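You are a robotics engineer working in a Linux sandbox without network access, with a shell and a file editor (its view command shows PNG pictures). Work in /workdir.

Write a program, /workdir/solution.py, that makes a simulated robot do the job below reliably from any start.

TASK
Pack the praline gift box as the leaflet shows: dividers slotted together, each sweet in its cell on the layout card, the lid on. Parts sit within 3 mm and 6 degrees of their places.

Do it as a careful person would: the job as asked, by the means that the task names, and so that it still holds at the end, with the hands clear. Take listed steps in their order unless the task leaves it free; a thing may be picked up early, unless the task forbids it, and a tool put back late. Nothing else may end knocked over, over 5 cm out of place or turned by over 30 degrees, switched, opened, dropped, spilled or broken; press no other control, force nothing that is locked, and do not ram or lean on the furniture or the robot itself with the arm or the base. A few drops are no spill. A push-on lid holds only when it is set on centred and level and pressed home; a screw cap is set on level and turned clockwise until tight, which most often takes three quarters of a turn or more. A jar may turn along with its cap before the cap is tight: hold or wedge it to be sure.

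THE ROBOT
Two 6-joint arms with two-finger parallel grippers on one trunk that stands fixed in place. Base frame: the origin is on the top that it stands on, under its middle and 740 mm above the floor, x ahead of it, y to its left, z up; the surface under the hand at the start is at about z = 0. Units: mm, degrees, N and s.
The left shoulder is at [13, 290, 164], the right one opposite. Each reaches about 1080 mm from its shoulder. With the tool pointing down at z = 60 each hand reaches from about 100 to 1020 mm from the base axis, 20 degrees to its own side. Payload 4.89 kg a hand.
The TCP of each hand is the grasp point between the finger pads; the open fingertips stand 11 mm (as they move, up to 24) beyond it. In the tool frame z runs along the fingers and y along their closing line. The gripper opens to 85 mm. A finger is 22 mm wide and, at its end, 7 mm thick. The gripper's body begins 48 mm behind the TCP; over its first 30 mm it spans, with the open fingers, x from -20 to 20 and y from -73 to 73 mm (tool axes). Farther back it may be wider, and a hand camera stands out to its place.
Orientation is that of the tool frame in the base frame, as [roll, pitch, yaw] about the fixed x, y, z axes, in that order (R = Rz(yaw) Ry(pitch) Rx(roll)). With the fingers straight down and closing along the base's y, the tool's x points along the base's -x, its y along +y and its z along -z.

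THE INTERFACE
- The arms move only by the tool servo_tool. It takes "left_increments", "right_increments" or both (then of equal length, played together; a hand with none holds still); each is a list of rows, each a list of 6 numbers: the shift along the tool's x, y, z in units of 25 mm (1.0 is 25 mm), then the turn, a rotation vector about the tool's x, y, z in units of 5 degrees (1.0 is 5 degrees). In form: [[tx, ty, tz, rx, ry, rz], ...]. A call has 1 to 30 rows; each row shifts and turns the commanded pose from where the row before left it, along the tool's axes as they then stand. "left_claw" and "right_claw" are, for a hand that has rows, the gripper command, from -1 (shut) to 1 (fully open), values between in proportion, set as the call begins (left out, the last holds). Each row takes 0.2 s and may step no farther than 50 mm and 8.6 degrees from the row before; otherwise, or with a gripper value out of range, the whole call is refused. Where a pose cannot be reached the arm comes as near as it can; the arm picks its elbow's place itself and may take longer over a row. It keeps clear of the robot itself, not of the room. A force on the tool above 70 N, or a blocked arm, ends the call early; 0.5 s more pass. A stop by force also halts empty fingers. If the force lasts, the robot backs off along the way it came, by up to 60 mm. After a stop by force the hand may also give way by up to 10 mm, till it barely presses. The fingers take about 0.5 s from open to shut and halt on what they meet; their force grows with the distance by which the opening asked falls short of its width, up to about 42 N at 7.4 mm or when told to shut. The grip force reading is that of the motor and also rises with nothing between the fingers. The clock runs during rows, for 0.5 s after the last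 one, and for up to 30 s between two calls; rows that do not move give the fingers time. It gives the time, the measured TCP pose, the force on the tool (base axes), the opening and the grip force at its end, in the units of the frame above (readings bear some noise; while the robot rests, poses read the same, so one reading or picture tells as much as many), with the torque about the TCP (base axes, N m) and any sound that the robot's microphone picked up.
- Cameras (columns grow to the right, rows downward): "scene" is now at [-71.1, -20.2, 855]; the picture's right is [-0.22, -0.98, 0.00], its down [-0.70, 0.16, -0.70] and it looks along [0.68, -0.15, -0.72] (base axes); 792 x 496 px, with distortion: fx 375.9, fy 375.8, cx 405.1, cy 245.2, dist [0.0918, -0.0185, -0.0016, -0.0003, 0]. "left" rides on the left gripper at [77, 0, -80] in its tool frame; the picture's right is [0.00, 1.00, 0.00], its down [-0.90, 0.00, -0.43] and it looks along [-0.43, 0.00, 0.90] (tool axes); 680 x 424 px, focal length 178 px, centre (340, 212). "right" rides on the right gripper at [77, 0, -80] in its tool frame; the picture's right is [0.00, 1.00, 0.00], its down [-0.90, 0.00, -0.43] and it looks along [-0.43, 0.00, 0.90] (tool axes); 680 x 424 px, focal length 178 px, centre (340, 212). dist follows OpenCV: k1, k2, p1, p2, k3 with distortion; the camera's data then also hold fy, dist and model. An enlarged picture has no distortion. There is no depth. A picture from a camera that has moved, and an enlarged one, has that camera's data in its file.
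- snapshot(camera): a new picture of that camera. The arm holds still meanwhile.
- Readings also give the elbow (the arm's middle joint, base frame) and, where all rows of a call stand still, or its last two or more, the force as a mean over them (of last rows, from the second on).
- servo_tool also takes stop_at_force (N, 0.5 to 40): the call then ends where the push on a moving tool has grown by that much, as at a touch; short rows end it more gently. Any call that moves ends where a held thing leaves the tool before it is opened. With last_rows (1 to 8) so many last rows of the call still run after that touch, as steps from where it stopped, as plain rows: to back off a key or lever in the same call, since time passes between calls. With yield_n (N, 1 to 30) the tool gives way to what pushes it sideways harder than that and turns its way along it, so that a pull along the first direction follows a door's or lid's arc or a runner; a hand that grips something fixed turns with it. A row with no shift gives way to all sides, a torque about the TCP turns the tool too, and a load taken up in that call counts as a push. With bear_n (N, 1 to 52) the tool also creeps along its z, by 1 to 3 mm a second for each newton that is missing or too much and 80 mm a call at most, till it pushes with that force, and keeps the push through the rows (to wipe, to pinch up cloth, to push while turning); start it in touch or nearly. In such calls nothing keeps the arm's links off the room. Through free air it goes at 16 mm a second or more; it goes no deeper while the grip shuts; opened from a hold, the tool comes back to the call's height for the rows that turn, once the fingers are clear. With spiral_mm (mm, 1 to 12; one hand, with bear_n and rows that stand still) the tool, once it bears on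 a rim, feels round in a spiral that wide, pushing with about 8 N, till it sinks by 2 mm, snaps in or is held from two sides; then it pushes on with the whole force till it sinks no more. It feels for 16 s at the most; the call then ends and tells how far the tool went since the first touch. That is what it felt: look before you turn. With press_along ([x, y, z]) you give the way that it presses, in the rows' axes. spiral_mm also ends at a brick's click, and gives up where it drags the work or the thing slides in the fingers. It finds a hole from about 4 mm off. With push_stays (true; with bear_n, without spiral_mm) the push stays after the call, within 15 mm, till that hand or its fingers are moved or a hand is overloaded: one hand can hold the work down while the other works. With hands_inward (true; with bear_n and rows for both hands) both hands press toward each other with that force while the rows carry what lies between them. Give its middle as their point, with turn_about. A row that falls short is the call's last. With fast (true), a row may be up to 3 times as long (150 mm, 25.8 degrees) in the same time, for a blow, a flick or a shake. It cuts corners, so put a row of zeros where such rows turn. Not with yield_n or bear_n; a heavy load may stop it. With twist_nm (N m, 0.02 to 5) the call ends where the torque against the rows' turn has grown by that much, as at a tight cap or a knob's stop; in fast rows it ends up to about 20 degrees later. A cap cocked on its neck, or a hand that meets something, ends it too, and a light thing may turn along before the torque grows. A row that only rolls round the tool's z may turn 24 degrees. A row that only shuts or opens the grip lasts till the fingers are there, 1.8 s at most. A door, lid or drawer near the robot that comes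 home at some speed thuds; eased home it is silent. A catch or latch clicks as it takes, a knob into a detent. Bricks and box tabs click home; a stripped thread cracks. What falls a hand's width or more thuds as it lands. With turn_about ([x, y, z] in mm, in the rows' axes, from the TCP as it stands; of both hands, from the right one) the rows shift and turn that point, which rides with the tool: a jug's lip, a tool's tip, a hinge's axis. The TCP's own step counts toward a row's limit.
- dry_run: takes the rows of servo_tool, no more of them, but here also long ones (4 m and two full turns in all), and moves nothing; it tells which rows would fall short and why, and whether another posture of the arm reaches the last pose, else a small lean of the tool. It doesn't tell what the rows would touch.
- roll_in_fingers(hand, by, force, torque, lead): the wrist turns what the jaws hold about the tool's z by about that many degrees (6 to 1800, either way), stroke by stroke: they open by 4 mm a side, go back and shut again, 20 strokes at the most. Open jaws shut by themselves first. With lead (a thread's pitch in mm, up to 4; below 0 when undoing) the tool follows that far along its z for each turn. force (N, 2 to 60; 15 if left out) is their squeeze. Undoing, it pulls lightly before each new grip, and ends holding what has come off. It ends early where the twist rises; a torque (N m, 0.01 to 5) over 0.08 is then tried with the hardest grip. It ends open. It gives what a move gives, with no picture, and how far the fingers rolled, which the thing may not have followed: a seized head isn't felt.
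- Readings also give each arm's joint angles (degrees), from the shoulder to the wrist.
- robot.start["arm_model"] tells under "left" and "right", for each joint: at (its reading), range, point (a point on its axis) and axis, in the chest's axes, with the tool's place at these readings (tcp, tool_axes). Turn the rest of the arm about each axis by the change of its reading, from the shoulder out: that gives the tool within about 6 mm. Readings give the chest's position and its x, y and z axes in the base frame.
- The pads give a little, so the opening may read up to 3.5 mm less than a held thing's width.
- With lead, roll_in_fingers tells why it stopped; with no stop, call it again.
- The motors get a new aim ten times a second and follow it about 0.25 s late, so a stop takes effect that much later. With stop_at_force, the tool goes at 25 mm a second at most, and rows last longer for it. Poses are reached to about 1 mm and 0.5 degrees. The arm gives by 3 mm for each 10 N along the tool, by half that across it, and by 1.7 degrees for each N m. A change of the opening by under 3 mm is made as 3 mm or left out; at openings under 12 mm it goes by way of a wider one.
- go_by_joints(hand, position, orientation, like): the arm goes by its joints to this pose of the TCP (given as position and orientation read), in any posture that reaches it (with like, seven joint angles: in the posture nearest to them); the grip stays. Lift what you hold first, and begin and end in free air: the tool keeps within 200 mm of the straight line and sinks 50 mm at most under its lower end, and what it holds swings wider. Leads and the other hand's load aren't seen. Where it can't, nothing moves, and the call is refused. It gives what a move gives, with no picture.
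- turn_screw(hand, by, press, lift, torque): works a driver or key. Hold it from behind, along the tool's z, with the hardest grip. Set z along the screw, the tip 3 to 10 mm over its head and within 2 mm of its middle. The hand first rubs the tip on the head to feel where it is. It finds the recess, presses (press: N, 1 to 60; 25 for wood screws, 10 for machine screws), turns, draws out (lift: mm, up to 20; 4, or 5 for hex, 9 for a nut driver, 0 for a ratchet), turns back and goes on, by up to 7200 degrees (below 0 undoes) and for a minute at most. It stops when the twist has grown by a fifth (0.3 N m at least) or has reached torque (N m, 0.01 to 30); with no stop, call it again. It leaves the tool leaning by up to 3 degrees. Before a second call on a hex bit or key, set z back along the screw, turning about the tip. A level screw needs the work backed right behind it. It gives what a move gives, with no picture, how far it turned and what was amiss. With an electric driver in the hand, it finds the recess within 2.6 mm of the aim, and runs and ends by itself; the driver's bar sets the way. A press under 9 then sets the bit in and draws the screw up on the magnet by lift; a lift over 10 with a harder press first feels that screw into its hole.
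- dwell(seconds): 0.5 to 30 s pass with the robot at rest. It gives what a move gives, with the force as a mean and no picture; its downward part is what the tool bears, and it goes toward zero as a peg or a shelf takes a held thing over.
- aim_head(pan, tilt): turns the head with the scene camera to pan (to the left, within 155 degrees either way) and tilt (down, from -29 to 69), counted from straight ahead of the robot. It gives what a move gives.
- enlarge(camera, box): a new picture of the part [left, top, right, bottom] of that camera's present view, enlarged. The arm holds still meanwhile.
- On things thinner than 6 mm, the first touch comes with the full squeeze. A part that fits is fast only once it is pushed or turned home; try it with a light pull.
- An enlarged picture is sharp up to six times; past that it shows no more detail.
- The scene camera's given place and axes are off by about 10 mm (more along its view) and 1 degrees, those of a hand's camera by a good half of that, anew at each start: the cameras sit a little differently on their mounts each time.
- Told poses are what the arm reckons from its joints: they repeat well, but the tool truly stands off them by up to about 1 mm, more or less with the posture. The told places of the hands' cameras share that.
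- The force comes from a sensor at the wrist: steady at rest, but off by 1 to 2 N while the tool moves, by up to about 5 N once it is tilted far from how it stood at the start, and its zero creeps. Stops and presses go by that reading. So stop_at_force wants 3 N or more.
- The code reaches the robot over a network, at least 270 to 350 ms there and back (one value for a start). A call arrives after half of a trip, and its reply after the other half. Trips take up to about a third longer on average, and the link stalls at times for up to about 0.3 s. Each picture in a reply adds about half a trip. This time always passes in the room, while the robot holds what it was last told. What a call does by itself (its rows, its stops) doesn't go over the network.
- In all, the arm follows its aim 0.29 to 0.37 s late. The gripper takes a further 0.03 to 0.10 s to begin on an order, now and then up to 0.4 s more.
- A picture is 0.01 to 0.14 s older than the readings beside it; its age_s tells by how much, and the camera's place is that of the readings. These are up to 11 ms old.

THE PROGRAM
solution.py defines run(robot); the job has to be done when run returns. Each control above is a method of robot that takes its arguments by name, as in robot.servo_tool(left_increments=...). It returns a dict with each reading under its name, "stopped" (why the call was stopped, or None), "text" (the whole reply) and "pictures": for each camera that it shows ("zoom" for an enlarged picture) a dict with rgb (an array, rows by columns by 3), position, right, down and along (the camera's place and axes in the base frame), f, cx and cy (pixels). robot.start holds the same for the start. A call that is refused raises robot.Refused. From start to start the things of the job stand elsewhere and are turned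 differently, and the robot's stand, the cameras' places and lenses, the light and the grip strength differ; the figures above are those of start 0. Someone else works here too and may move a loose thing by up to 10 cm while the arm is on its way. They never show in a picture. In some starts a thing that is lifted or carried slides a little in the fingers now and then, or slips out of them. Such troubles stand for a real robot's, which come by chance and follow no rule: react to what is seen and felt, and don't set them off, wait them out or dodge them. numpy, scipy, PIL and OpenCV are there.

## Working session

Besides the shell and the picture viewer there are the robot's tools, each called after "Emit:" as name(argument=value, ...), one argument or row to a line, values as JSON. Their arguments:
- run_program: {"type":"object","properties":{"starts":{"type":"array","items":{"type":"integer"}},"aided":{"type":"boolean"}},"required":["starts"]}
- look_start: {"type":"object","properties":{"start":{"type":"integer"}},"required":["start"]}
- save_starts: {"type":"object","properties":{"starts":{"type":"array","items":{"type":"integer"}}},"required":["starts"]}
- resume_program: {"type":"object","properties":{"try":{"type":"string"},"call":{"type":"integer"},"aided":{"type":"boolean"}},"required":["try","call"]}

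Start 0 reads:
clock: 0.0
left_position: [551.8, 98.9, 324.1]
left_orientation: [180.0, 0.0, 180.0]
left_force: [0.0, 0.0, 0.0]
left_torque: [0.0, 0.0, 0.0]
left_finger_gap: 85.0
left_grip_force: 0.0
left_joint angles: [20.0, 10.9, 0.0, 81.3, 92.2, 90.0, 19.9]
left_elbow: [133.0, 386.2, 581.0]
right_position: [499.3, -417.0, 243.4]
right_orientation: [-180.0, -0.1, -180.0]
right_force: [0.0, 0.0, 0.0]
right_torque: [0.0, 0.0, 0.0]
right_finger_gap: 85.0
right_grip_force: 0.0
right_joint angles: [-17.4, -8.2, 0.0, 112.9, 104.6, 90.0, -17.3]
right_elbow: [4.0, -395.2, 585.0]
chest position: [-0.3, -0.0, 163.9]
chest axes: [[1.0, 0.0, 0.0], [0.0, 1.0, 0.0], [0.0, 0.0, 1.0]]
head pan, tilt: [-12.8, 45.9]
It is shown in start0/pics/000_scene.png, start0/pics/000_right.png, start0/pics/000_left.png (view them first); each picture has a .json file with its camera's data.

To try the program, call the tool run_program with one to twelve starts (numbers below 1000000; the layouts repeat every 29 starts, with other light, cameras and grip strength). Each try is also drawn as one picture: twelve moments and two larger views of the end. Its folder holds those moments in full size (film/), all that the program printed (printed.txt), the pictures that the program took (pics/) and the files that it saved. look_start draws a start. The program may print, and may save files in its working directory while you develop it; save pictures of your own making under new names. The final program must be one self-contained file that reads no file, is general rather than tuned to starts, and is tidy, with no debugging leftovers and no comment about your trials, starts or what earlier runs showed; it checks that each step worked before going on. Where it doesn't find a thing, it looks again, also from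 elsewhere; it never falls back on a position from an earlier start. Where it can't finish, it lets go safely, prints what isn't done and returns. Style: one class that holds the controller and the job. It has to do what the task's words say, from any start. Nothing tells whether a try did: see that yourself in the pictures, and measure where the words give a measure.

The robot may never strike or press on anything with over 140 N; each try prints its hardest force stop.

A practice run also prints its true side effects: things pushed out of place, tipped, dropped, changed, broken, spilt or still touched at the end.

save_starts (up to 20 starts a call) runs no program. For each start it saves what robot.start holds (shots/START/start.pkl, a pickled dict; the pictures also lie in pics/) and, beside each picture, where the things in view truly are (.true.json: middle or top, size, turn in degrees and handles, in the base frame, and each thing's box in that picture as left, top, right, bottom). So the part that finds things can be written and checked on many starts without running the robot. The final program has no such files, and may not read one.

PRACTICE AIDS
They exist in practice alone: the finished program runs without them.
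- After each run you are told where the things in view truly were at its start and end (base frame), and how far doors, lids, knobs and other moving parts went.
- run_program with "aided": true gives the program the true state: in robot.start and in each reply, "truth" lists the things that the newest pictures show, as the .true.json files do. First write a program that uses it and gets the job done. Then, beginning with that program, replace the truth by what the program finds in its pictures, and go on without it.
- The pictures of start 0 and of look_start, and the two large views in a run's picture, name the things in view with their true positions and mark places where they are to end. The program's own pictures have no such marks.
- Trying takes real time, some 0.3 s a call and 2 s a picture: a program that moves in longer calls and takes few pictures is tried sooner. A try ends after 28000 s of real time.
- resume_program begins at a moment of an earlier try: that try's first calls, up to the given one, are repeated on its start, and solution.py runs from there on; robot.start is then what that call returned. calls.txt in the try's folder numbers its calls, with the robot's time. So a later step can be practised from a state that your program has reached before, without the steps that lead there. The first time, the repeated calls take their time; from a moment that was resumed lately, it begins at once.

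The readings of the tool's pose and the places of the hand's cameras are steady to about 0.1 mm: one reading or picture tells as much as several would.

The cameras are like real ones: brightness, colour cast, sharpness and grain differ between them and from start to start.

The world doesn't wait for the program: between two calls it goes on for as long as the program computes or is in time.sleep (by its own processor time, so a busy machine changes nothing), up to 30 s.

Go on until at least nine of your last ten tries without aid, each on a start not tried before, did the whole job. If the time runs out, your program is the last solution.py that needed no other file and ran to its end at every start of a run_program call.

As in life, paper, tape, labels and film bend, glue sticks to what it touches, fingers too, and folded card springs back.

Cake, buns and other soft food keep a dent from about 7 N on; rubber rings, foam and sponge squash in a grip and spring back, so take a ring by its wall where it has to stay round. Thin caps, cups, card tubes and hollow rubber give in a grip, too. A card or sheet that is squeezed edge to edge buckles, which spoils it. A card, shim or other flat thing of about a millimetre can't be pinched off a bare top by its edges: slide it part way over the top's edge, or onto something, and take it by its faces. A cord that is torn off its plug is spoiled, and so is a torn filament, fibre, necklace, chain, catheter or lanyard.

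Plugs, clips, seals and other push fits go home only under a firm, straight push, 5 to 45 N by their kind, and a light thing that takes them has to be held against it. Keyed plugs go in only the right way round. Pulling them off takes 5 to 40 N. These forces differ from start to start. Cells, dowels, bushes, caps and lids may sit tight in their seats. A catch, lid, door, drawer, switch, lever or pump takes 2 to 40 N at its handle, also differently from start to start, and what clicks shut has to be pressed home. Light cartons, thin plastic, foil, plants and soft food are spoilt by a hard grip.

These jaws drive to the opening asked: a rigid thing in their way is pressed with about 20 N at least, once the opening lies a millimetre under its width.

```bash
cd /workdir; ls -laR . | head -50; cat start0/pics/*.json; nproc; free -g; python3 -c "import cv2, scipy, numpy; print(cv2.__version__, scipy.__version__, numpy.__version__)"; python3 --version
```

```text
.:
total 16
drwxr-xr-x  4 agent agent 4096 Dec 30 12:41 .
drwxr-xr-x 22 root  root  4096 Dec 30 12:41 ..
drwxr-xr-x  2 agent agent 4096 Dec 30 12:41 pics
drwxr-xr-x  3 agent agent 4096 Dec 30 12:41 start0

./pics:
total 8
drwxr-xr-x 2 agent agent 4096 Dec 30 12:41 .
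drwxr-xr-x 4 agent agent 4096 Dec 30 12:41 ..

./start0:
total 12
drwxr-xr-x 3 agent agent 4096 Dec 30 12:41 .
drwxr-xr-x 4 agent agent 4096 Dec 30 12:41 ..
drwxr-xr-x 2 agent agent 4096 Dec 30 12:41 pics

./start0/pics:
total 1360
drwxr-xr-x 2 agent agent   4096 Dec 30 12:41 .
drwxr-xr-x 3 agent agent   4096 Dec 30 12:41 ..
-rw-r--r-- 1 agent agent    191 Jan  1  1970 000_left.json
-rw-r--r-- 1 agent agent 479545 Jan  1  1970 000_left.png
-rw-r--r-- 1 agent agent    193 Jan  1  1970 000_right.json
-rw-r--r-- 1 agent agent 354342 Jan  1  1970 000_right.png
-rw-r--r-- 1 agent agent    276 Jan  1  1970 000_scene.json
-rw-r--r-- 1 agent agent 529777 Jan  1  1970 000_scene.png
{"position": [474.4, 99.4, 404.5], "right": [0.0024, 1.0, 0.0017], "down": [0.9032, -0.0029, 0.4291], "along": [0.4291, 0.0005, -0.9032], "f": 178.1, "cx": 340.0, "cy": 212.0, "age_s": 0.045}{"position": [422.7, -417.1, 322.6], "right": [0.0028, 1.0, 0.0015], "down": [0.9035, -0.0032, 0.4285], "along": [0.4285, 0.0001, -0.9035], "f": 178.1, "cx": 340.0, "cy": 212.0, "age_s": 0.036}{"position": [-71.1, -20.2, 855.0], "right": [-0.2209, -0.9753, 0.0], "down": [-0.7001, 0.1586, -0.6963], "along": [0.6791, -0.1538, -0.7178], "f": 375.9, "cx": 405.1, "cy": 245.2, "fy": 375.8, "dist": [0.0918, -0.0185, -0.0016, -0.0003, 0], "model": "radial", "age_s": 0.029}2
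               total        used        free      shared  buff/cache   available
Mem:               3           0           3           0           0           3
Swap:              0           0           0
4.12.0 1.16.1 2.3.5
Python 3.13.15
```

View /workdir/start0/pics/000_scene.png

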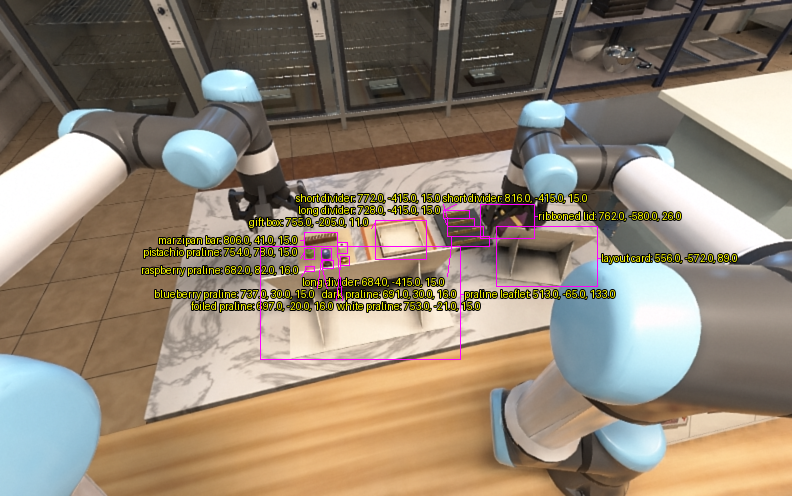

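View /workdir/start0/pics/000_right.png

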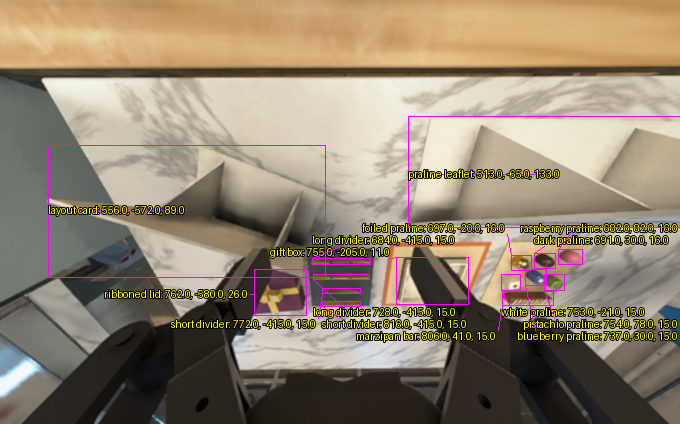

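View /workdir/start0/pics/000_left.png

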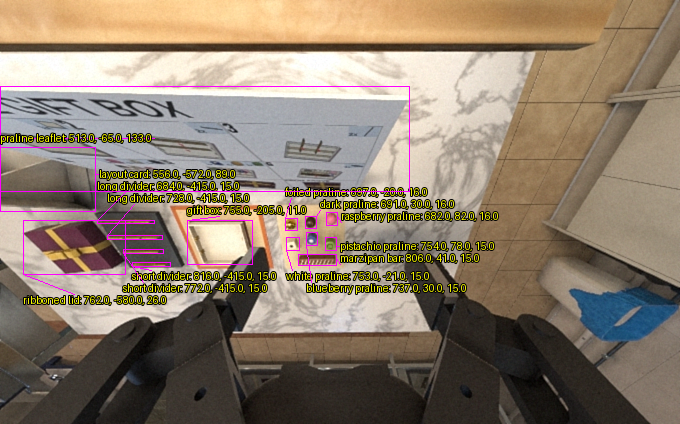

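Emit:
save_starts(
  starts=[0,1,2,3,4,5,6,7,8,9,10,11,12,13,14,15,16,17,18,19],
)

```text
shots/0: start.pkl, pics/000_scene.true.json, pics/000_right.true.json, pics/000_left.true.json
shots/1: start.pkl, pics/000_scene.true.json, pics/000_right.true.json, pics/000_left.true.json
shots/2: start.pkl, pics/000_scene.true.json, pics/000_right.true.json, pics/000_left.true.json
shots/3: start.pkl, pics/000_scene.true.json, pics/000_right.true.json, pics/000_left.true.json
shots/4: start.pkl, pics/000_scene.true.json, pics/000_right.true.json, pics/000_left.true.json
shots/5: start.pkl, pics/000_scene.true.json, pics/000_right.true.json, pics/000_left.true.json
shots/6: start.pkl, pics/000_scene.true.json, pics/000_right.true.json, pics/000_left.true.json
shots/7: start.pkl, pics/000_scene.true.json, pics/000_right.true.json, pics/000_left.true.json
shots/8: start.pkl, pics/000_scene.true.json, pics/000_right.true.json, pics/000_left.true.json
shots/9: start.pkl, pics/000_scene.true.json, pics/000_right.true.json, pics/000_left.true.json
shots/10: start.pkl, pics/000_scene.true.json, pics/000_right.true.json, pics/000_left.true.json
shots/11: start.pkl, pics/000_scene.true.json, pics/000_right.true.json, pics/000_left.true.json
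shots/12: start.pkl, pics/000_scene.true.json, pics/000_right.true.json, pics/000_left.true.json
shots/13: start.pkl, pics/000_scene.true.json, pics/000_right.true.json, pics/000_left.true.json
shots/14: start.pkl, pics/000_scene.true.json, pics/000_right.true.json, pics/000_left.true.json
shots/15: start.pkl, pics/000_scene.true.json, pics/000_right.true.json, pics/000_left.true.json
shots/16: start.pkl, pics/000_scene.true.json, pics/000_right.true.json, pics/000_left.true.json
shots/17: start.pkl, pics/000_scene.true.json, pics/000_right.true.json, pics/000_left.true.json
shots/18: start.pkl, pics/000_scene.true.json, pics/000_right.true.json, pics/000_left.true.json
shots/19: start.pkl, pics/000_scene.true.json, pics/000_right.true.json, pics/000_left.true.json
```

Emit:
look_start(
  start=1,
)

```text
clock: 0.0
left_position: [473.0, 40.8, 302.2]
left_orientation: [-180.0, 0.0, -180.0]
left_force: [0.0, 0.0, 0.0]
left_torque: [0.0, 0.0, 0.0]
left_finger_gap: 85.2
left_grip_force: 0.1
left_joint angles: [28.7, 7.3, 0.0, 88.7, 96.0, 90.0, 28.7]
left_elbow: [104.2, 387.9, 585.9]
right_position: [582.1, -493.2, 253.5]
right_orientation: [180.0, 0.0, -180.0]
right_force: [0.0, 0.0, 0.0]
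right_torque: [0.0, 0.0, 0.0]
right_finger_gap: 85.2
right_grip_force: 0.1
right_joint angles: [-22.7, 3.9, 0.0, 99.7, 103.7, 90.0, -22.7]
right_elbow: [89.0, -425.1, 588.0]
chest position: [0.0, 0.2, 164.0]
chest axes: [[1.0, 0.0, 0.0], [0.0, 1.0, 0.0], [0.0, 0.0, 1.0]]
pictures: runs/002_start1/pics/000_scene.png, runs/002_start1/pics/000_right.png, runs/002_start1/pics/000_left.png
```

```bash
cd /workdir; ls -R shots/0 runs; cat shots/0/pics/000_scene.true.json; echo; python3 -c "
import pickle
s=pickle.load(open('shots/0/start.pkl','rb'))
for k,v in s.items():
    if k!='pictures': print(k, v)
for k,v in s['pictures'].items(): print(k, {a:(b if a!='rgb' else b.shape) for a,b in v.items()})
"
```

```text
runs:
002_start1

runs/002_start1:
pics

runs/002_start1/pics:
000_left.json
000_left.png
000_right.json
000_right.png
000_scene.json
000_scene.png

shots/0:
pics
start.pkl

shots/0/pics:
000_left.json
000_left.png
000_left.true.json
000_right.json
000_right.png
000_right.true.json
000_scene.json
000_scene.png
000_scene.true.json
{"time_s": 0.0, "things": [{"name": "gift box", "centre": [755.0, -205.0, 11.0], "size": [138.0, 132.0, 18.0], "yaw": 90.0, "tilt": 0, "foot_top_z": [2.0, 20.0], "box": [375, 220, 426, 259]}, {"name": "long divider", "centre": [728.0, -415.0, 15.0], "size": [123.0, 2.0, 20.0], "yaw": 90.0, "tilt": 0, "foot_top_z": [5.0, 25.0], "box": [447, 226, 483, 236]}, {"name": "short divider", "centre": [816.0, -415.0, 15.0], "size": [90.0, 2.0, 20.0], "yaw": 90.0, "tilt": 0, "foot_top_z": [5.0, 25.0], "box": [443, 210, 469, 218]}, {"name": "long divider", "centre": [684.0, -415.0, 15.0], "size": [123.0, 2.0, 20.0], "yaw": 90.0, "tilt": 0, "foot_top_z": [5.0, 25.0], "box": [451, 236, 489, 246]}, {"name": "short divider", "centre": [772.0, -415.0, 15.0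], "size": [90.0, 2.0, 20.0], "yaw": 90.0, "tilt": 0, "foot_top_z": [5.0, 25.0], "box": [447, 218, 474, 226]}, {"name": "dark praline", "centre": [691.0, 30.0, 16.0], "size": [27.0, 27.0, 25.0], "yaw": 83.0, "tilt": 0, "foot_top_z": [3.0, 28.0], "box": [322, 260, 333, 268]}, {"name": "white praline", "centre": [753.0, -21.0, 15.0], "size": [23.0, 23.0, 24.0], "yaw": 103.0, "tilt": 0, "foot_top_z": [3.0, 27.0], "box": [337, 242, 347, 253]}, {"name": "raspberry praline", "centre": [682.0, 82.0, 16.0], "size": [27.0, 27.0, 25.0], "yaw": 94.0, "tilt": 0, "foot_top_z": [3.0, 28.0], "box": [305, 266, 314, 271]}, {"name": "pistachio praline", "centre": [754.0, 78.0, 15.0], "size": [27.0, 27.0, 24.0], "yaw": 86.0, "tilt": 0, "foot_top_z": [3.0, 27.0], "box": [304, 248, 314, 259]}, {"name": "foiled praline", "centre": [697.0, -20.0, 16.0], "size": [27.0, 27.0, 25.0], "yaw": 94.0, "tilt": 0, "foot_top_z": [3.0, 28.0], "box": [340, 256, 349, 265]}, {"name": "blueberry praline", "centre": [737.0, 30.0, 15.0], "size": [27.0, 27.0, 24.0], "yaw": 93.0, "tilt": 0, "foot_top_z": [3.0, 27.0], "box": [321, 248, 331, 259]}, {"name": "marzipan bar", "centre": [806.0, 41.0, 15.0], "size": [100.0, 20.0, 24.0], "yaw": 91.0, "tilt": 0, "foot_top_z": [3.0, 27.0], "box": [304, 232, 337, 246]}, {"name": "ribboned lid", "centre": [762.0, -580.0, 26.0], "size": [137.0, 131.0, 51.0], "yaw": 97.0, "tilt": 0, "foot_top_z": [0.0, 51.0], "box": [480, 204, 534, 238]}, {"name": "layout card", "centre": [556.0, -572.0, 89.0], "size": [220.0, 133.0, 179.0], "yaw": 67.0, "tilt": 0, "foot_top_z": [0.0, 179.0], "box": [496, 226, 597, 286]}, {"name": "praline leaflet", "centre": [513.0, -65.0, 133.0], "size": [420.0, 193.0, 265.0], "yaw": 89.0, "tilt": 0, "foot_top_z": [0.0, 265.0], "box": [260, 246, 460, 359]}]}
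stopped None
text clock: 0.0
left_position: [551.8, 98.9, 324.1]
left_orientation: [180.0, 0.0, 180.0]
left_force: [0.0, 0.0, 0.0]
left_torque: [0.0, 0.0, 0.0]
left_finger_gap: 85.0
left_grip_force: 0.0
left_joint angles: [20.0, 10.9, 0.0, 81.3, 92.2, 90.0, 19.9]
left_elbow: [133.0, 386.2, 581.0]
right_position: [499.3, -417.0, 243.4]
right_orientation: [-180.0, -0.1, -180.0]
right_force: [0.0, 0.0, 0.0]
right_torque: [0.0, 0.0, 0.0]
right_finger_gap: 85.0
right_grip_force: 0.0
right_joint angles: [-17.4, -8.2, 0.0, 112.9, 104.6, 90.0, -17.3]
right_elbow: [4.0, -395.2, 585.0]
chest position: [-0.3, -0.0, 163.9]
chest axes: [[1.0, 0.0, 0.0], [0.0, 1.0, 0.0], [0.0, 0.0, 1.0]]
head pan, tilt: [-12.8, 45.9]
clock 0.0
left_position [551.8, 98.9, 324.1]
left_orientation [180.0, 0.0, 180.0]
left_force [0.0, 0.0, 0.0]
left_torque [0.0, 0.0, 0.0]
left_finger_gap 85.0
left_grip_force 0.0
left_joint angles [20.0, 10.9, 0.0, 81.3, 92.2, 90.0, 19.9]
left_elbow [133.0, 386.2, 581.0]
right_position [499.3, -417.0, 243.4]
right_orientation [-180.0, -0.1, -180.0]
right_force [0.0, 0.0, 0.0]
right_torque [0.0, 0.0, 0.0]
right_finger_gap 85.0
right_grip_force 0.0
right_joint angles [-17.4, -8.2, 0.0, 112.9, 104.6, 90.0, -17.3]
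right_elbow [4.0, -395.2, 585.0]
chest position [-0.3, -0.0, 163.9]
chest axes [[1.0, 0.0, 0.0], [0.0, 1.0, 0.0], [0.0, 0.0, 1.0]]
head pan, tilt [-12.8, 45.9]
arm_model {'left': {'at': [19.96, 10.9, 0.0, 81.33, 92.2, 90.0, 19.93], 'range': [[-170.0, 170.0], [-95.0, 112.0], [0.0, 0.0], [2.0, 164.0], [-66.0, 273.0], [-170.0, 170.0], [-175.0, 175.0]], 'point': [[60.0, 420.0, 0.0], [12.9, 290.3, 0.0], [12.9, 290.3, 0.0], [133.2, 386.0, 417.4], [501.4, 252.3, 402.1], [458.0, 132.9, 402.1], [551.9, 98.8, 302.1]], 'axis': [[0.0, 0.0, -1.0], [0.3413, 0.94, 0.0], [0.0, 0.0, 0.0], [0.3413, 0.94, 0.0], [-0.3413, -0.94, 0.0], [0.94, -0.3413, -0.0006], [0.0006, -0.0002, 1.0]], 'slides': [False, False, False, False, False, False, False], 'tcp': [551.9, 98.8, 160.0], 'tool_axes': [[-1.0, 0.0004, 0.0006], [0.0004, 1.0, 0.0002], [-0.0006, 0.0002, -1.0]]}, 'right': {'at': [-17.37, -8.19, 0.0, 112.85, 104.59, 90.01, -17.34], 'range': [[-170.0, 170.0], [-95.0, 112.0], [0.0, 0.0], [2.0, 164.0], [-66.0, 273.0], [-170.0, 170.0], [-175.0, 175.0]], 'point': [[60.0, -420.0, 0.0], [101.2, -288.3, 0.0], [101.2, -288.3, 0.0], [4.3, -395.2, 420.7], [366.2, -508.5, 321.5], [404.2, -387.2, 321.5], [499.5, -417.1, 221.4]], 'axis': [[0.0, 0.0, 1.0], [0.2985, 0.9544, 0.0], [0.0, 0.0, 0.0], [0.2985, 0.9544, 0.0], [-0.2985, -0.9544, 0.0], [-0.9544, 0.2985, 0.0012], [-0.0012, 0.0002, -1.0]], 'slides': [False, False, False, False, False, False, False], 'tcp': [499.3, -417.1, 79.3], 'tool_axes': [[-1.0, 0.0006, 0.0012], [0.0006, 1.0, 0.0002], [-0.0012, 0.0002, -1.0]]}}
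scene {'position': array([-71.1, -20.2, 855. ]), 'right': array([-0.2209, -0.9753,  0.    ]), 'down': array([-0.7001,  0.1586, -0.6963]), 'along': array([ 0.6791, -0.1538, -0.7178]), 'f': 375.9, 'cx': 405.1, 'cy': 245.2, 'fy': 375.8, 'dist': array([ 0.0918, -0.0185, -0.0016, -0.0003,  0.    ]), 'model': 'radial', 'age_s': 0.029, 'rgb': (496, 792, 3)}
right {'position': array([ 422.7, -417.1,  322.6]), 'right': array([0.0028, 1.    , 0.0015]), 'down': array([ 0.9035, -0.0032,  0.4285]), 'along': array([ 4.285e-01,  1.000e-04, -9.035e-01]), 'f': 178.1, 'cx': 340.0, 'cy': 212.0, 'age_s': 0.036, 'rgb': (424, 680, 3)}
left {'position': array([474.4,  99.4, 404.5]), 'right': array([0.0024, 1.    , 0.0017]), 'down': array([ 0.9032, -0.0029,  0.4291]), 'along': array([ 4.291e-01,  5.000e-04, -9.032e-01]), 'f': 178.1, 'cx': 340.0, 'cy': 212.0, 'age_s': 0.045, 'rgb': (424, 680, 3)}
```

Emit:
save_starts(
  starts=[20,21,22,23,24,25,26,27,28],
)

```text
shots/20: start.pkl, pics/000_scene.true.json, pics/000_right.true.json, pics/000_left.true.json
shots/21: start.pkl, pics/000_scene.true.json, pics/000_right.true.json, pics/000_left.true.json
shots/22: start.pkl, pics/000_scene.true.json, pics/000_right.true.json, pics/000_left.true.json
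shots/23: start.pkl, pics/000_scene.true.json, pics/000_right.true.json, pics/000_left.true.json
shots/24: start.pkl, pics/000_scene.true.json, pics/000_right.true.json, pics/000_left.true.json
shots/25: start.pkl, pics/000_scene.true.json, pics/000_right.true.json, pics/000_left.true.json
shots/26: start.pkl, pics/000_scene.true.json, pics/000_right.true.json, pics/000_left.true.json
shots/27: start.pkl, pics/000_scene.true.json, pics/000_right.true.json, pics/000_left.true.json
shots/28: start.pkl, pics/000_scene.true.json, pics/000_right.true.json, pics/000_left.true.json
```

View /workdir/runs/002_start1/pics/000_scene.png

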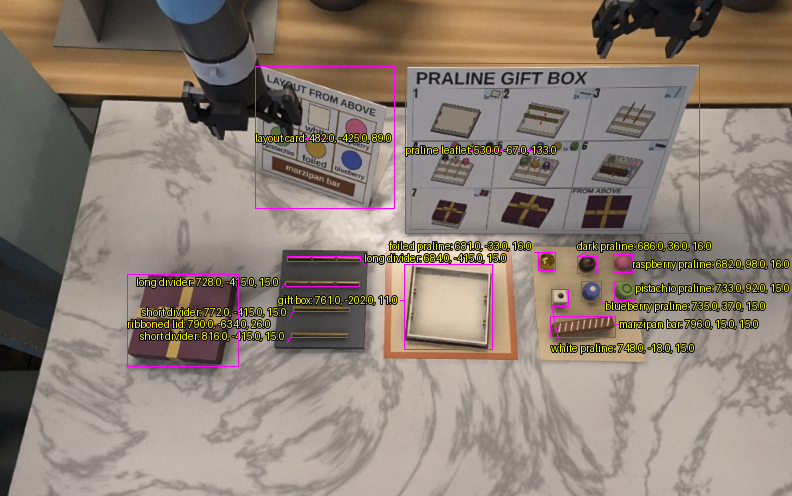

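```bash
cd /workdir; python3 -c "
import pickle, json, numpy as np
np.set_printoptions(precision=2, suppress=True, linewidth=200)
for i in range(29):
    s=pickle.load(open(f'shots/{i}/start.pkl','rb'))
    c=s['pictures']['scene']
    print(i, c['position'], c['along'], c['f'], c['rgb'].shape, s.get('head pan, tilt'), 'head' in s['text'], s['left_position'], s['right_position'], s['pictures']['left']['f'], s['pictures']['left']['rgb'].shape, s['chest position'])
"
python3 -c "
import pickle, json, numpy as np
for i in range(29):
    T={}
    for cam in ['scene','left','right']:
        for t in json.load(open(f'/workdir/shots/{i}/pics/000_{cam}.true.json'))['things']:
            T[(t['name'],tuple(t['centre']))]=t
    print('---',i)
    for k in sorted(T): 
        t=T[k]
        if i<4 or not 'praline' in t['name'] or 'leaflet' in t['name']: print('  ',t['name'],t['centre'],t['size'],t['yaw'],t['tilt'],t['foot_top_z'], {a:b for a,b in t.items() if a not in ('name','centre','size','yaw','tilt','foot_top_z','box')})
" | head -150
```

```text
0 [-71.1 -20.2 855. ] [ 0.68 -0.15 -0.72] 375.9 (496, 792, 3) [-12.8, 45.9] True [551.8, 98.9, 324.1] [499.3, -417.0, 243.4] 178.1 (424, 680, 3) [-0.3, -0.0, 163.9]
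1 [1058.6 -286.5 1006.9] [-0.37 -0.   -0.93] 604.5 (496, 792, 3) None False [473.0, 40.8, 302.2] [582.1, -493.2, 253.5] 178.1 (424, 680, 3) [0.0, 0.2, 164.0]
2 [1038.   171.9  862.1] [-0.4  -0.4  -0.83] 487.1 (496, 792, 3) None False [553.0, 93.5, 282.1] [454.3, -398.3, 311.4] 178.1 (424, 680, 3) [-0.1, 0.2, 164.1]
3 [-12.3 768.1 671.3] [ 0.41 -0.62 -0.66] 575.5 (496, 792, 3) None False [480.9, 384.1, 304.7] [557.3, -59.5, 242.9] 178.1 (424, 680, 3) [0.1, -0.1, 164.0]
4 [1106.4 -752.1  848. ] [-0.38  0.47 -0.79] 528.5 (496, 792, 3) None False [559.8, 32.9, 240.6] [517.8, -461.1, 324.9] 178.1 (424, 680, 3) [0.0, -0.1, 163.8]
5 [-12.8 146.1 977.2] [ 0.36  0.04 -0.93] 659.0 (496, 792, 3) None False [449.2, 405.2, 281.5] [474.3, 9.3, 299.2] 178.1 (424, 680, 3) [0.1, 0.0, 164.0]
6 [1643.2  282.9 1007.9] [-0.7   0.03 -0.71] 659.0 (496, 792, 3) None False [382.3, 474.5, 252.1] [472.4, 43.7, 290.2] 178.1 (424, 680, 3) [0.0, 0.1, 164.0]
7 [1155.6 -139.  1369.8] [-0.32 -0.07 -0.95] 659.0 (496, 792, 3) None False [555.4, 78.5, 325.0] [578.9, -555.9, 296.1] 178.1 (424, 680, 3) [-0.2, -0.1, 163.9]
8 [-70.2 -17.8 855.6] [ 0.69 -0.14 -0.71] 295.7 (496, 792, 3) [-11.2, 45.5] True [554.7, 84.0, 301.1] [569.4, -509.8, 238.3] 178.1 (424, 680, 3) [0.2, -0.0, 164.0]
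9 [1962.2  141.6  422.1] [-0.95  0.17 -0.25] 659.0 (496, 792, 3) None False [464.1, 466.9, 292.7] [470.3, 58.5, 286.6] 178.1 (424, 680, 3) [0.0, -0.1, 164.0]
10 [-105.1 -936.6  542.1] [ 0.44  0.83 -0.34] 659.0 (496, 792, 3) None False [545.9, 561.5, 257.6] [388.8, 22.1, 323.6] 178.1 (424, 680, 3) [0.0, 0.1, 163.9]
11 [1073.3 -948.1  671.7] [-0.36  0.69 -0.63] 541.0 (496, 792, 3) None False [640.9, 90.7, 276.7] [470.6, -472.3, 292.3] 178.1 (424, 680, 3) [0.2, -0.1, 164.0]
12 [1305.6 -744.8  818.5] [-0.59  0.48 -0.65] 553.7 (496, 792, 3) None False [554.6, 564.2, 276.2] [564.3, -423.0, 314.7] 178.1 (424, 680, 3) [-0.0, -0.1, 163.9]
13 [1048.2 -497.   980.4] [-0.34  0.29 -0.9 ] 499.6 (496, 792, 3) None False [560.0, 29.9, 323.2] [567.4, -437.8, 239.4] 178.1 (424, 680, 3) [0.0, 0.1, 163.9]
14 [1631.1  314.3  491.6] [-0.91 -0.02 -0.41] 628.9 (496, 792, 3) None False [386.7, 873.4, 318.4] [386.0, 44.8, 323.6] 178.1 (424, 680, 3) [0.2, 0.1, 164.0]
15 [1051.7 -211.6 1001.9] [-0.34 -0.05 -0.94] 587.9 (496, 792, 3) None False [559.7, 35.7, 335.2] [558.9, -492.6, 340.5] 178.1 (424, 680, 3) [0.2, 0.2, 164.2]
16 [1437.6   97.5  679.9] [-0.69  0.25 -0.67] 492.8 (496, 792, 3) None False [523.7, 552.3, 248.9] [471.2, 53.9, 270.4] 178.1 (424, 680, 3) [0.1, 0.1, 164.1]
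17 [718.6 900.8 795.6] [-0.01 -0.62 -0.78] 553.7 (496, 792, 3) None False [491.5, 468.0, 336.3] [472.9, 38.4, 252.8] 178.1 (424, 680, 3) [0.0, -0.0, 163.9]
18 [1655.3  228.1  967.5] [-0.72  0.11 -0.68] 650.1 (496, 792, 3) None False [418.6, 519.0, 334.3] [385.2, 45.9, 343.8] 178.1 (424, 680, 3) [0.1, -0.0, 164.1]
19 [1662.   123.5  958.5] [-0.71  0.16 -0.69] 659.0 (496, 792, 3) None False [468.1, 522.8, 312.8] [387.3, 32.0, 322.0] 178.1 (424, 680, 3) [0.0, -0.0, 164.0]
20 [-69.6  51.9 872.4] [ 0.72  0.41 -0.56] 339.8 (496, 792, 3) [29.9, 34.2] True [402.0, 501.7, 264.7] [560.8, -17.3, 317.0] 178.1 (424, 680, 3) [0.0, 0.1, 164.2]
21 [ 1258.2 -1255.1   782.2] [-0.4   0.75 -0.53] 659.0 (496, 792, 3) None False [559.1, 48.9, 277.7] [512.7, -437.2, 272.3] 178.1 (424, 680, 3) [0.1, 0.1, 163.8]
22 [1748.9  298.2  889.1] [-0.77  0.05 -0.63] 659.0 (496, 792, 3) None False [375.2, 476.5, 242.2] [473.9, 28.0, 243.0] 178.1 (424, 680, 3) [0.0, -0.0, 164.0]
23 [1061.9  365.7  658.5] [-0.42 -0.64 -0.65] 564.8 (496, 792, 3) None False [559.6, 40.5, 280.1] [556.9, -488.8, 271.3] 178.1 (424, 680, 3) [0.2, 0.0, 163.9]
24 [   5.7 -604.4  400.8] [ 0.52  0.78 -0.35] 644.7 (496, 792, 3) None False [438.6, 469.2, 307.9] [559.3, -37.5, 306.4] 178.1 (424, 680, 3) [0.1, -0.0, 164.1]
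25 [1382.7  343.5  762. ] [-0.67  0.04 -0.74] 455.8 (496, 792, 3) None False [473.8, 549.4, 295.9] [474.8, -11.4, 336.0] 178.1 (424, 680, 3) [0.1, 0.1, 164.1]
26 [ 107.5   42.7 1038.3] [ 0.28  0.08 -0.96] 513.8 (496, 792, 3) None False [574.5, 529.7, 241.3] [474.6, 18.1, 262.6] 178.1 (424, 680, 3) [-0.1, -0.0, 164.1]
27 [1962.4   90.5  410.2] [-0.96  0.15 -0.23] 659.0 (496, 792, 3) None False [404.1, 511.7, 343.4] [561.0, -0.3, 308.4] 178.1 (424, 680, 3) [0.1, 0.1, 164.1]
28 [1386.5  338.6  823.6] [-0.65  0.03 -0.76] 479.0 (496, 792, 3) None False [410.7, 500.9, 311.9] [474.7, -0.8, 326.7] 178.1 (424, 680, 3) [0.1, 0.2, 164.0]
--- 0
   blueberry praline [737.0, 30.0, 15.0] [27.0, 27.0, 24.0] 93.0 0 [3.0, 27.0] {}
   dark praline [691.0, 30.0, 16.0] [27.0, 27.0, 25.0] 83.0 0 [3.0, 28.0] {}
   foiled praline [697.0, -20.0, 16.0] [27.0, 27.0, 25.0] 94.0 0 [3.0, 28.0] {}
   gift box [755.0, -205.0, 11.0] [138.0, 132.0, 18.0] 90.0 0 [2.0, 20.0] {}
   layout card [556.0, -572.0, 89.0] [220.0, 133.0, 179.0] 67.0 0 [0.0, 179.0] {}
   long divider [684.0, -415.0, 15.0] [123.0, 2.0, 20.0] 90.0 0 [5.0, 25.0] {}
   long divider [728.0, -415.0, 15.0] [123.0, 2.0, 20.0] 90.0 0 [5.0, 25.0] {}
   marzipan bar [806.0, 41.0, 15.0] [100.0, 20.0, 24.0] 91.0 0 [3.0, 27.0] {}
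   pistachio praline [754.0, 78.0, 15.0] [27.0, 27.0, 24.0] 86.0 0 [3.0, 27.0] {}
   praline leaflet [513.0, -65.0, 133.0] [420.0, 193.0, 265.0] 89.0 0 [0.0, 265.0] {}
   raspberry praline [682.0, 82.0, 16.0] [27.0, 27.0, 25.0] 94.0 0 [3.0, 28.0] {}
   ribboned lid [762.0, -580.0, 26.0] [137.0, 131.0, 51.0] 97.0 0 [0.0, 51.0] {}
   short divider [772.0, -415.0, 15.0] [90.0, 2.0, 20.0] 90.0 0 [5.0, 25.0] {}
   short divider [816.0, -415.0, 15.0] [90.0, 2.0, 20.0] 90.0 0 [5.0, 25.0] {}
   white praline [753.0, -21.0, 15.0] [23.0, 23.0, 24.0] 103.0 0 [3.0, 27.0] {}
--- 1
   blueberry praline [735.0, 37.0, 15.0] [27.0, 27.0, 24.0] 93.0 0 [3.0, 27.0] {}
   dark praline [686.0, 36.0, 16.0] [27.0, 27.0, 25.0] 90.0 0 [3.0, 28.0] {}
   foiled praline [681.0, -33.0, 16.0] [27.0, 27.0, 25.0] 72.0 0 [3.0, 28.0] {}
   gift box [761.0, -202.0, 11.0] [138.0, 132.0, 18.0] 85.0 0 [2.0, 20.0] {}
   layout card [482.0, -425.0, 89.0] [220.0, 133.0, 179.0] 70.0 0 [0.0, 179.0] {}
   long divider [684.0, -415.0, 15.0] [123.0, 2.0, 20.0] 90.0 0 [5.0, 25.0] {}
   long divider [728.0, -415.0, 15.0] [123.0, 2.0, 20.0] 90.0 0 [5.0, 25.0] {}
   marzipan bar [796.0, 15.0, 15.0] [100.0, 20.0, 24.0] 98.0 0 [3.0, 27.0] {}
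   pistachio praline [733.0, 92.0, 15.0] [27.0, 27.0, 24.0] 105.0 0 [3.0, 27.0] {}
   praline leaflet [530.0, -67.0, 133.0] [420.0, 193.0, 265.0] 91.0 0 [0.0, 265.0] {}
   raspberry praline [682.0, 98.0, 16.0] [27.0, 27.0, 25.0] 89.0 0 [3.0, 28.0] {}
   ribboned lid [790.0, -634.0, 26.0] [137.0, 131.0, 51.0] 85.0 0 [0.0, 51.0] {}
   short divider [772.0, -415.0, 15.0] [90.0, 2.0, 20.0] 90.0 0 [5.0, 25.0] {}
   short divider [816.0, -415.0, 15.0] [90.0, 2.0, 20.0] 90.0 0 [5.0, 25.0] {}
   white praline [748.0, -18.0, 15.0] [23.0, 23.0, 24.0] 90.0 0 [3.0, 27.0] {}
--- 2
   blueberry praline [759.0, 27.0, 15.0] [27.0, 27.0, 24.0] 84.0 0 [3.0, 27.0] {}
   dark praline [690.0, 24.0, 16.0] [27.0, 27.0, 25.0] 88.0 0 [3.0, 28.0] {}
   foiled praline [692.0, -29.0, 16.0] [27.0, 27.0, 25.0] 90.0 0 [3.0, 28.0] {}
   gift box [765.0, -201.0, 11.0] [138.0, 132.0, 18.0] 91.0 0 [2.0, 20.0] {}
   layout card [559.0, -468.0, 89.0] [220.0, 133.0, 179.0] 103.0 0 [0.0, 179.0] {}
   long divider [684.0, -415.0, 15.0] [123.0, 2.0, 20.0] 90.0 0 [5.0, 25.0] {}
   long divider [728.0, -415.0, 15.0] [123.0, 2.0, 20.0] 90.0 0 [5.0, 25.0] {}
   marzipan bar [809.0, 23.0, 15.0] [100.0, 20.0, 24.0] 93.0 0 [3.0, 27.0] {}
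   pistachio praline [809.0, 103.0, 15.0] [27.0, 27.0, 24.0] 90.0 0 [3.0, 27.0] {}
   praline leaflet [490.0, -60.0, 133.0] [420.0, 193.0, 265.0] 93.0 0 [0.0, 265.0] {}
   raspberry praline [761.0, 76.0, 16.0] [27.0, 27.0, 25.0] 97.0 0 [3.0, 28.0] {}
   ribboned lid [743.0, -599.0, 26.0] [137.0, 131.0, 51.0] 81.0 0 [0.0, 51.0] {}
   short divider [772.0, -415.0, 15.0] [90.0, 2.0, 20.0] 90.0 0 [5.0, 25.0] {}
   short divider [816.0, -415.0, 15.0] [90.0, 2.0, 20.0] 90.0 0 [5.0, 25.0] {}
   white praline [734.0, -18.0, 15.0] [23.0, 23.0, 24.0] 97.0 0 [3.0, 27.0] {}
--- 3
   blueberry praline [365.0, -186.0, 15.0] [27.0, 27.0, 24.0] -100.0 0 [3.0, 27.0] {}
   dark praline [415.0, -176.0, 16.0] [27.0, 27.0, 25.0] -90.0 0 [3.0, 28.0] {}
   foiled praline [410.0, -110.0, 16.0] [27.0, 27.0, 25.0] -89.0 0 [3.0, 28.0] {}
   gift box [363.0, 52.0, 11.0] [138.0, 132.0, 18.0] -88.0 0 [2.0, 20.0] {}
   layout card [520.0, 438.0, 89.0] [220.0, 133.0, 179.0] -98.0 0 [0.0, 179.0] {}
   long divider [372.0, 265.0, 15.0] [123.0, 2.0, 20.0] -90.0 0 [5.0, 25.0] {}
   long divider [416.0, 265.0, 15.0] [123.0, 2.0, 20.0] -90.0 0 [5.0, 25.0] {}
   marzipan bar [300.0, -167.0, 15.0] [100.0, 20.0, 24.0] -93.0 0 [3.0, 27.0] {}
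   pistachio praline [360.0, -242.0, 15.0] [27.0, 27.0, 24.0] -65.0 0 [3.0, 27.0] {}
   praline leaflet [605.0, -25.0, 133.0] [420.0, 193.0, 265.0] -95.0 0 [0.0, 265.0] {}
   raspberry praline [413.0, -230.0, 16.0] [27.0, 27.0, 25.0] -99.0 0 [3.0, 28.0] {}
   ribboned lid [299.0, 455.0, 26.0] [137.0, 131.0, 51.0] -115.0 0 [0.0, 51.0] {}
   short divider [284.0, 265.0, 15.0] [90.0, 2.0, 20.0] -90.0 0 [5.0, 25.0] {}
   short divider [328.0, 265.0, 15.0] [90.0, 2.0, 20.0] -90.0 0 [5.0, 25.0] {}
   white praline [363.0, -139.0, 15.0] [23.0, 23.0, 24.0] -88.0 0 [3.0, 27.0] {}
--- 4
   gift box [748.0, -204.0, 11.0] [138.0, 132.0, 18.0] 100.0 0 [2.0, 20.0] {}
   layout card [471.0, -503.0, 89.0] [220.0, 133.0, 179.0] 80.0 0 [0.0, 179.0] {}
   long divider [684.0, -415.0, 15.0] [123.0, 2.0, 20.0] 90.0 0 [5.0, 25.0] {}
   long divider [728.0, -415.0, 15.0] [123.0, 2.0, 20.0] 90.0 0 [5.0, 25.0] {}
   marzipan bar [816.0, 18.0, 15.0] [100.0, 20.0, 24.0] 83.0 0 [3.0, 27.0] {}
   praline leaflet [514.0, -52.0, 133.0] [420.0, 193.0, 265.0] 89.0 0 [0.0, 265.0] {}
   ribboned lid [758.0, -618.0, 26.0] [137.0, 131.0, 51.0] 71.0 0 [0.0, 51.0] {}
   short divider [772.0, -415.0, 15.0] [90.0, 2.0, 20.0] 90.0 0 [5.0, 25.0] {}
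   short divider [816.0, -415.0, 15.0] [90.0, 2.0, 20.0] 90.0 0 [5.0, 25.0] {}
--- 5
   gift box [357.0, 86.0, 11.0] [138.0, 132.0, 18.0] -84.0 0 [2.0, 20.0] {}
   layout card [605.0, 427.0, 89.0] [220.0, 133.0, 179.0] -106.0 0 [0.0, 179.0] {}
   long divider [372.0, 315.0, 15.0] [123.0, 2.0, 20.0] -90.0 0 [5.0, 25.0] {}
   long divider [416.0, 315.0, 15.0] [123.0, 2.0, 20.0] -90.0 0 [5.0, 25.0] {}
   marzipan bar [277.0, -149.0, 15.0] [100.0, 20.0, 24.0] -90.0 0 [3.0, 27.0] {}
   praline leaflet [615.0, 17.0, 133.0] [420.0, 193.0, 265.0] -90.0 0 [0.0, 265.0] {}
   ribboned lid [282.0, 506.0, 26.0] [137.0, 131.0, 51.0] -76.0 0 [0.0, 51.0] {}
   short divider [284.0, 315.0, 15.0] [90.0, 2.0, 20.0] -90.0 0 [5.0, 25.0] {}
   short divider [328.0, 315.0, 15.0] [90.0, 2.0, 20.0] -90.0 0 [5.0, 25.0] {}
--- 6
   gift box [732.0, 390.0, 11.0] [138.0, 132.0, 18.0] 135.0 0 [2.0, 20.0] {}
   layout card [782.0, 27.0, 89.0] [220.0, 133.0, 179.0] 140.0 0 [0.0, 179.0] {}
   long divider [848.0, 190.0, 15.0] [123.0, 2.0, 20.0] 135.0 0 [5.0, 25.0] {}
   long divider [879.0, 221.0, 15.0] [123.0, 2.0, 20.0] 135.0 0 [5.0, 25.0] {}
   marzipan bar [614.0, 578.0, 15.0] [100.0, 20.0, 24.0] 132.0 0 [3.0, 27.0] {}
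   praline leaflet [476.0, 327.0, 133.0] [420.0, 193.0, 265.0] 129.0 0 [0.0, 265.0] {}
   ribboned lid [1010.0, 85.0, 26.0] [137.0, 131.0, 51.0] 162.0 0 [0.0, 51.0] {}
   short divider [910.0, 252.0, 15.0] [90.0, 2.0, 20.0] 135.0 0 [5.0, 25.0] {}
   short divider [941.0, 283.0, 15.0] [90.0, 2.0, 20.0] 135.0 0 [5.0, 25.0] {}
--- 7
   gift box [752.0, -207.0, 11.0] [138.0, 132.0, 18.0] 90.0 0 [2.0, 20.0] {}
   layout card [480.0, -439.0, 89.0] [220.0, 133.0, 179.0] 94.0 0 [0.0, 179.0] {}
   long divider [684.0, -415.0, 15.0] [123.0, 2.0, 20.0] 90.0 0 [5.0, 25.0] {}
   long divider [728.0, -415.0, 15.0] [123.0, 2.0, 20.0] 90.0 0 [5.0, 25.0] {}
   marzipan bar [802.0, 17.0, 15.0] [100.0, 20.0, 24.0] 86.0 0 [3.0, 27.0] {}
   praline leaflet [510.0, -65.0, 133.0] [420.0, 193.0, 265.0] 81.0 0 [0.0, 265.0] {}
   ribboned lid [690.0, -640.0, 26.0] [137.0, 131.0, 51.0] 58.0 0 [0.0, 51.0] {}
   short divider [772.0, -415.0, 15.0] [90.0, 2.0, 20.0] 90.0 0 [5.0, 25.0] {}
   short divider [816.0, -415.0, 15.0] [90.0, 2.0, 20.0] 90.0 0 [5.0, 25.0] {}
--- 8
   gift box [759.0, -203.0, 11.0] [138.0, 132.0, 18.0] 86.0 0 [2.0, 20.0] {}
   layout card [488.0, -534.0, 89.0] [220.0, 133.0, 179.0] 70.0 0 [0.0, 179.0] {}
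   long divider [684.0, -415.0, 15.0] [123.0, 2.0, 20.0] 90.0 0 [5.0, 25.0] {}
   long divider [728.0, -415.0, 15.0] [123.0, 2.0, 20.0] 90.0 0 [5.0, 25.0] {}
   marzipan bar [793.0, 36.0, 15.0] [100.0, 20.0, 24.0] 92.0 0 [3.0, 27.0] {}
   praline leaflet [504.0, -55.0, 133.0] [420.0, 193.0, 265.0] 97.0 0 [0.0, 265.0] {}
   ribboned lid [836.0, -619.0, 26.0] [137.0, 131.0, 51.0] 96.0 0 [0.0, 51.0] {}
   short divider [772.0, -415.0, 15.0] [90.0, 2.0, 20.0] 90.0 0 [5.0, 25.0] {}
   short divider [816.0, -415.0, 15.0] [90.0, 2.0, 20.0] 90.0 0 [5.0, 25.0] {}
--- 9
   gift box [743.0, 387.0, 11.0] [138.0, 132.0, 18.0] 142.0 0 [2.0, 20.0] {}
   layout card [795.0, -9.0, 89.0] [220.0, 133.0, 179.0] 155.0 0 [0.0, 179.0] {}
   long divider [848.0, 190.0, 15.0] [123.0, 2.0, 20.0] 135.0 0 [5.0, 25.0] {}
   long divider [879.0, 221.0, 15.0] [123.0, 2.0, 20.0] 135.0 0 [5.0, 25.0] {}
   marzipan bar [616.0, 585.0, 15.0] [100.0, 20.0, 24.0] 135.0 0 [3.0, 27.0] {}
   praline leaflet [460.0, 351.0, 133.0] [420.0, 193.0, 265.0] 137.0 0 [0.0, 265.0] {}
   ribboned lid [1086.0, 149.0, 26.0] [137.0, 131.0, 51.0] 118.0 0 [0.0, 51.0] {}
   short divider [910.0, 252.0, 15.0] [90.0, 2.0, 20.0] 135.0 0 [5.0, 25.0] {}
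   short divider [941.0, 283.0, 15.0] [90.0, 2.0, 20.0] 135.0 0 [5.0, 25.0] {}
--- 10
   gift box [363.0, 112.0, 11.0] [138.0, 132.0, 18.0] -91.0 0 [2.0, 20.0] {}
   layout card [574.0, 310.0, 89.0] [220.0, 133.0, 179.0] -73.0 0 [0.0, 179.0] {}
   long divider [372.0, 315.0, 15.0] [123.0, 2.0, 20.0] -90.0 0 [5.0, 25.0] {}
   long divider [416.0, 315.0, 15.0] [123.0, 2.0, 20.0] -90.0 0 [5.0, 25.0] {}
   marzipan bar [288.0, -120.0, 15.0] [100.0, 20.0, 24.0] -96.0 0 [3.0, 27.0] {}
   praline leaflet [619.0, -68.0, 133.0] [420.0, 193.0, 265.0] -89.0 0 [0.0, 265.0] {}
   ribboned lid [266.0, 503.0, 26.0] [137.0, 131.0, 51.0] -83.0 0 [0.0, 51.0] {}
   short divider [284.0, 315.0, 15.0] [90.0, 2.0, 20.0] -90.0 0 [5.0, 25.0] {}
   short divider [328.0, 315.0, 15.0] [90.0, 2.0, 20.0] -90.0 0 [5.0, 25.0] {}
--- 11
   gift box [756.0, -188.0, 11.0] [138.0, 132.0, 18.0] 92.0 0 [2.0, 20.0] {}
   layout card [549.0, -571.0, 89.0] [220.0, 133.0, 179.0] 85.0 0 [0.0, 179.0] {}
   long divider [684.0, -415.0, 15.0] [123.0, 2.0, 20.0] 90.0 0 [5.0, 25.0] {}
   long divider [728.0, -415.0, 15.0] [123.0, 2.0, 20.0] 90.0 0 [5.0, 25.0] {}
   marzipan bar [802.0, 34.0, 15.0] [100.0, 20.0, 24.0] 96.0 0 [3.0, 27.0] {}
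   praline leaflet [507.0, -68.0, 133.0] [420.0, 193.0, 265.0] 87.0 0 [0.0, 265.0] {}
   ribboned lid [734.0, -640.0, 26.0] [137.0, 131.0, 51.0] 94.0 0 [0.0, 51.0] {}
   short divider [772.0, -415.0, 15.0] [90.0, 2.0, 20.0] 90.0 0 [5.0, 25.0] {}
   short divider [816.0, -415.0, 15.0] [90.0, 2.0, 20.0] 90.0 0 [5.0, 25.0] {}
--- 12
   gift box [747.0, -217.0, 11.0] [138.0, 132.0, 18.0] 86.0 0 [2.0, 20.0] {}
   layout card [575.0, -564.0, 89.0] [220.0, 133.0, 179.0] 86.0 0 [0.0, 179.0] {}
   long divider [684.0, -415.0, 15.0] [123.0, 2.0, 20.0] 90.0 0 [5.0, 25.0] {}
   long divider [728.0, -415.0, 15.0] [123.0, 2.0, 20.0] 90.0 0 [5.0, 25.0] {}
   marzipan bar [815.0, 17.0, 15.0] [100.0, 20.0, 24.0] 92.0 0 [3.0, 27.0] {}Exception ignored on flushing sys.stdout:
BrokenPipeError: [Errno 32] Broken pipe
```

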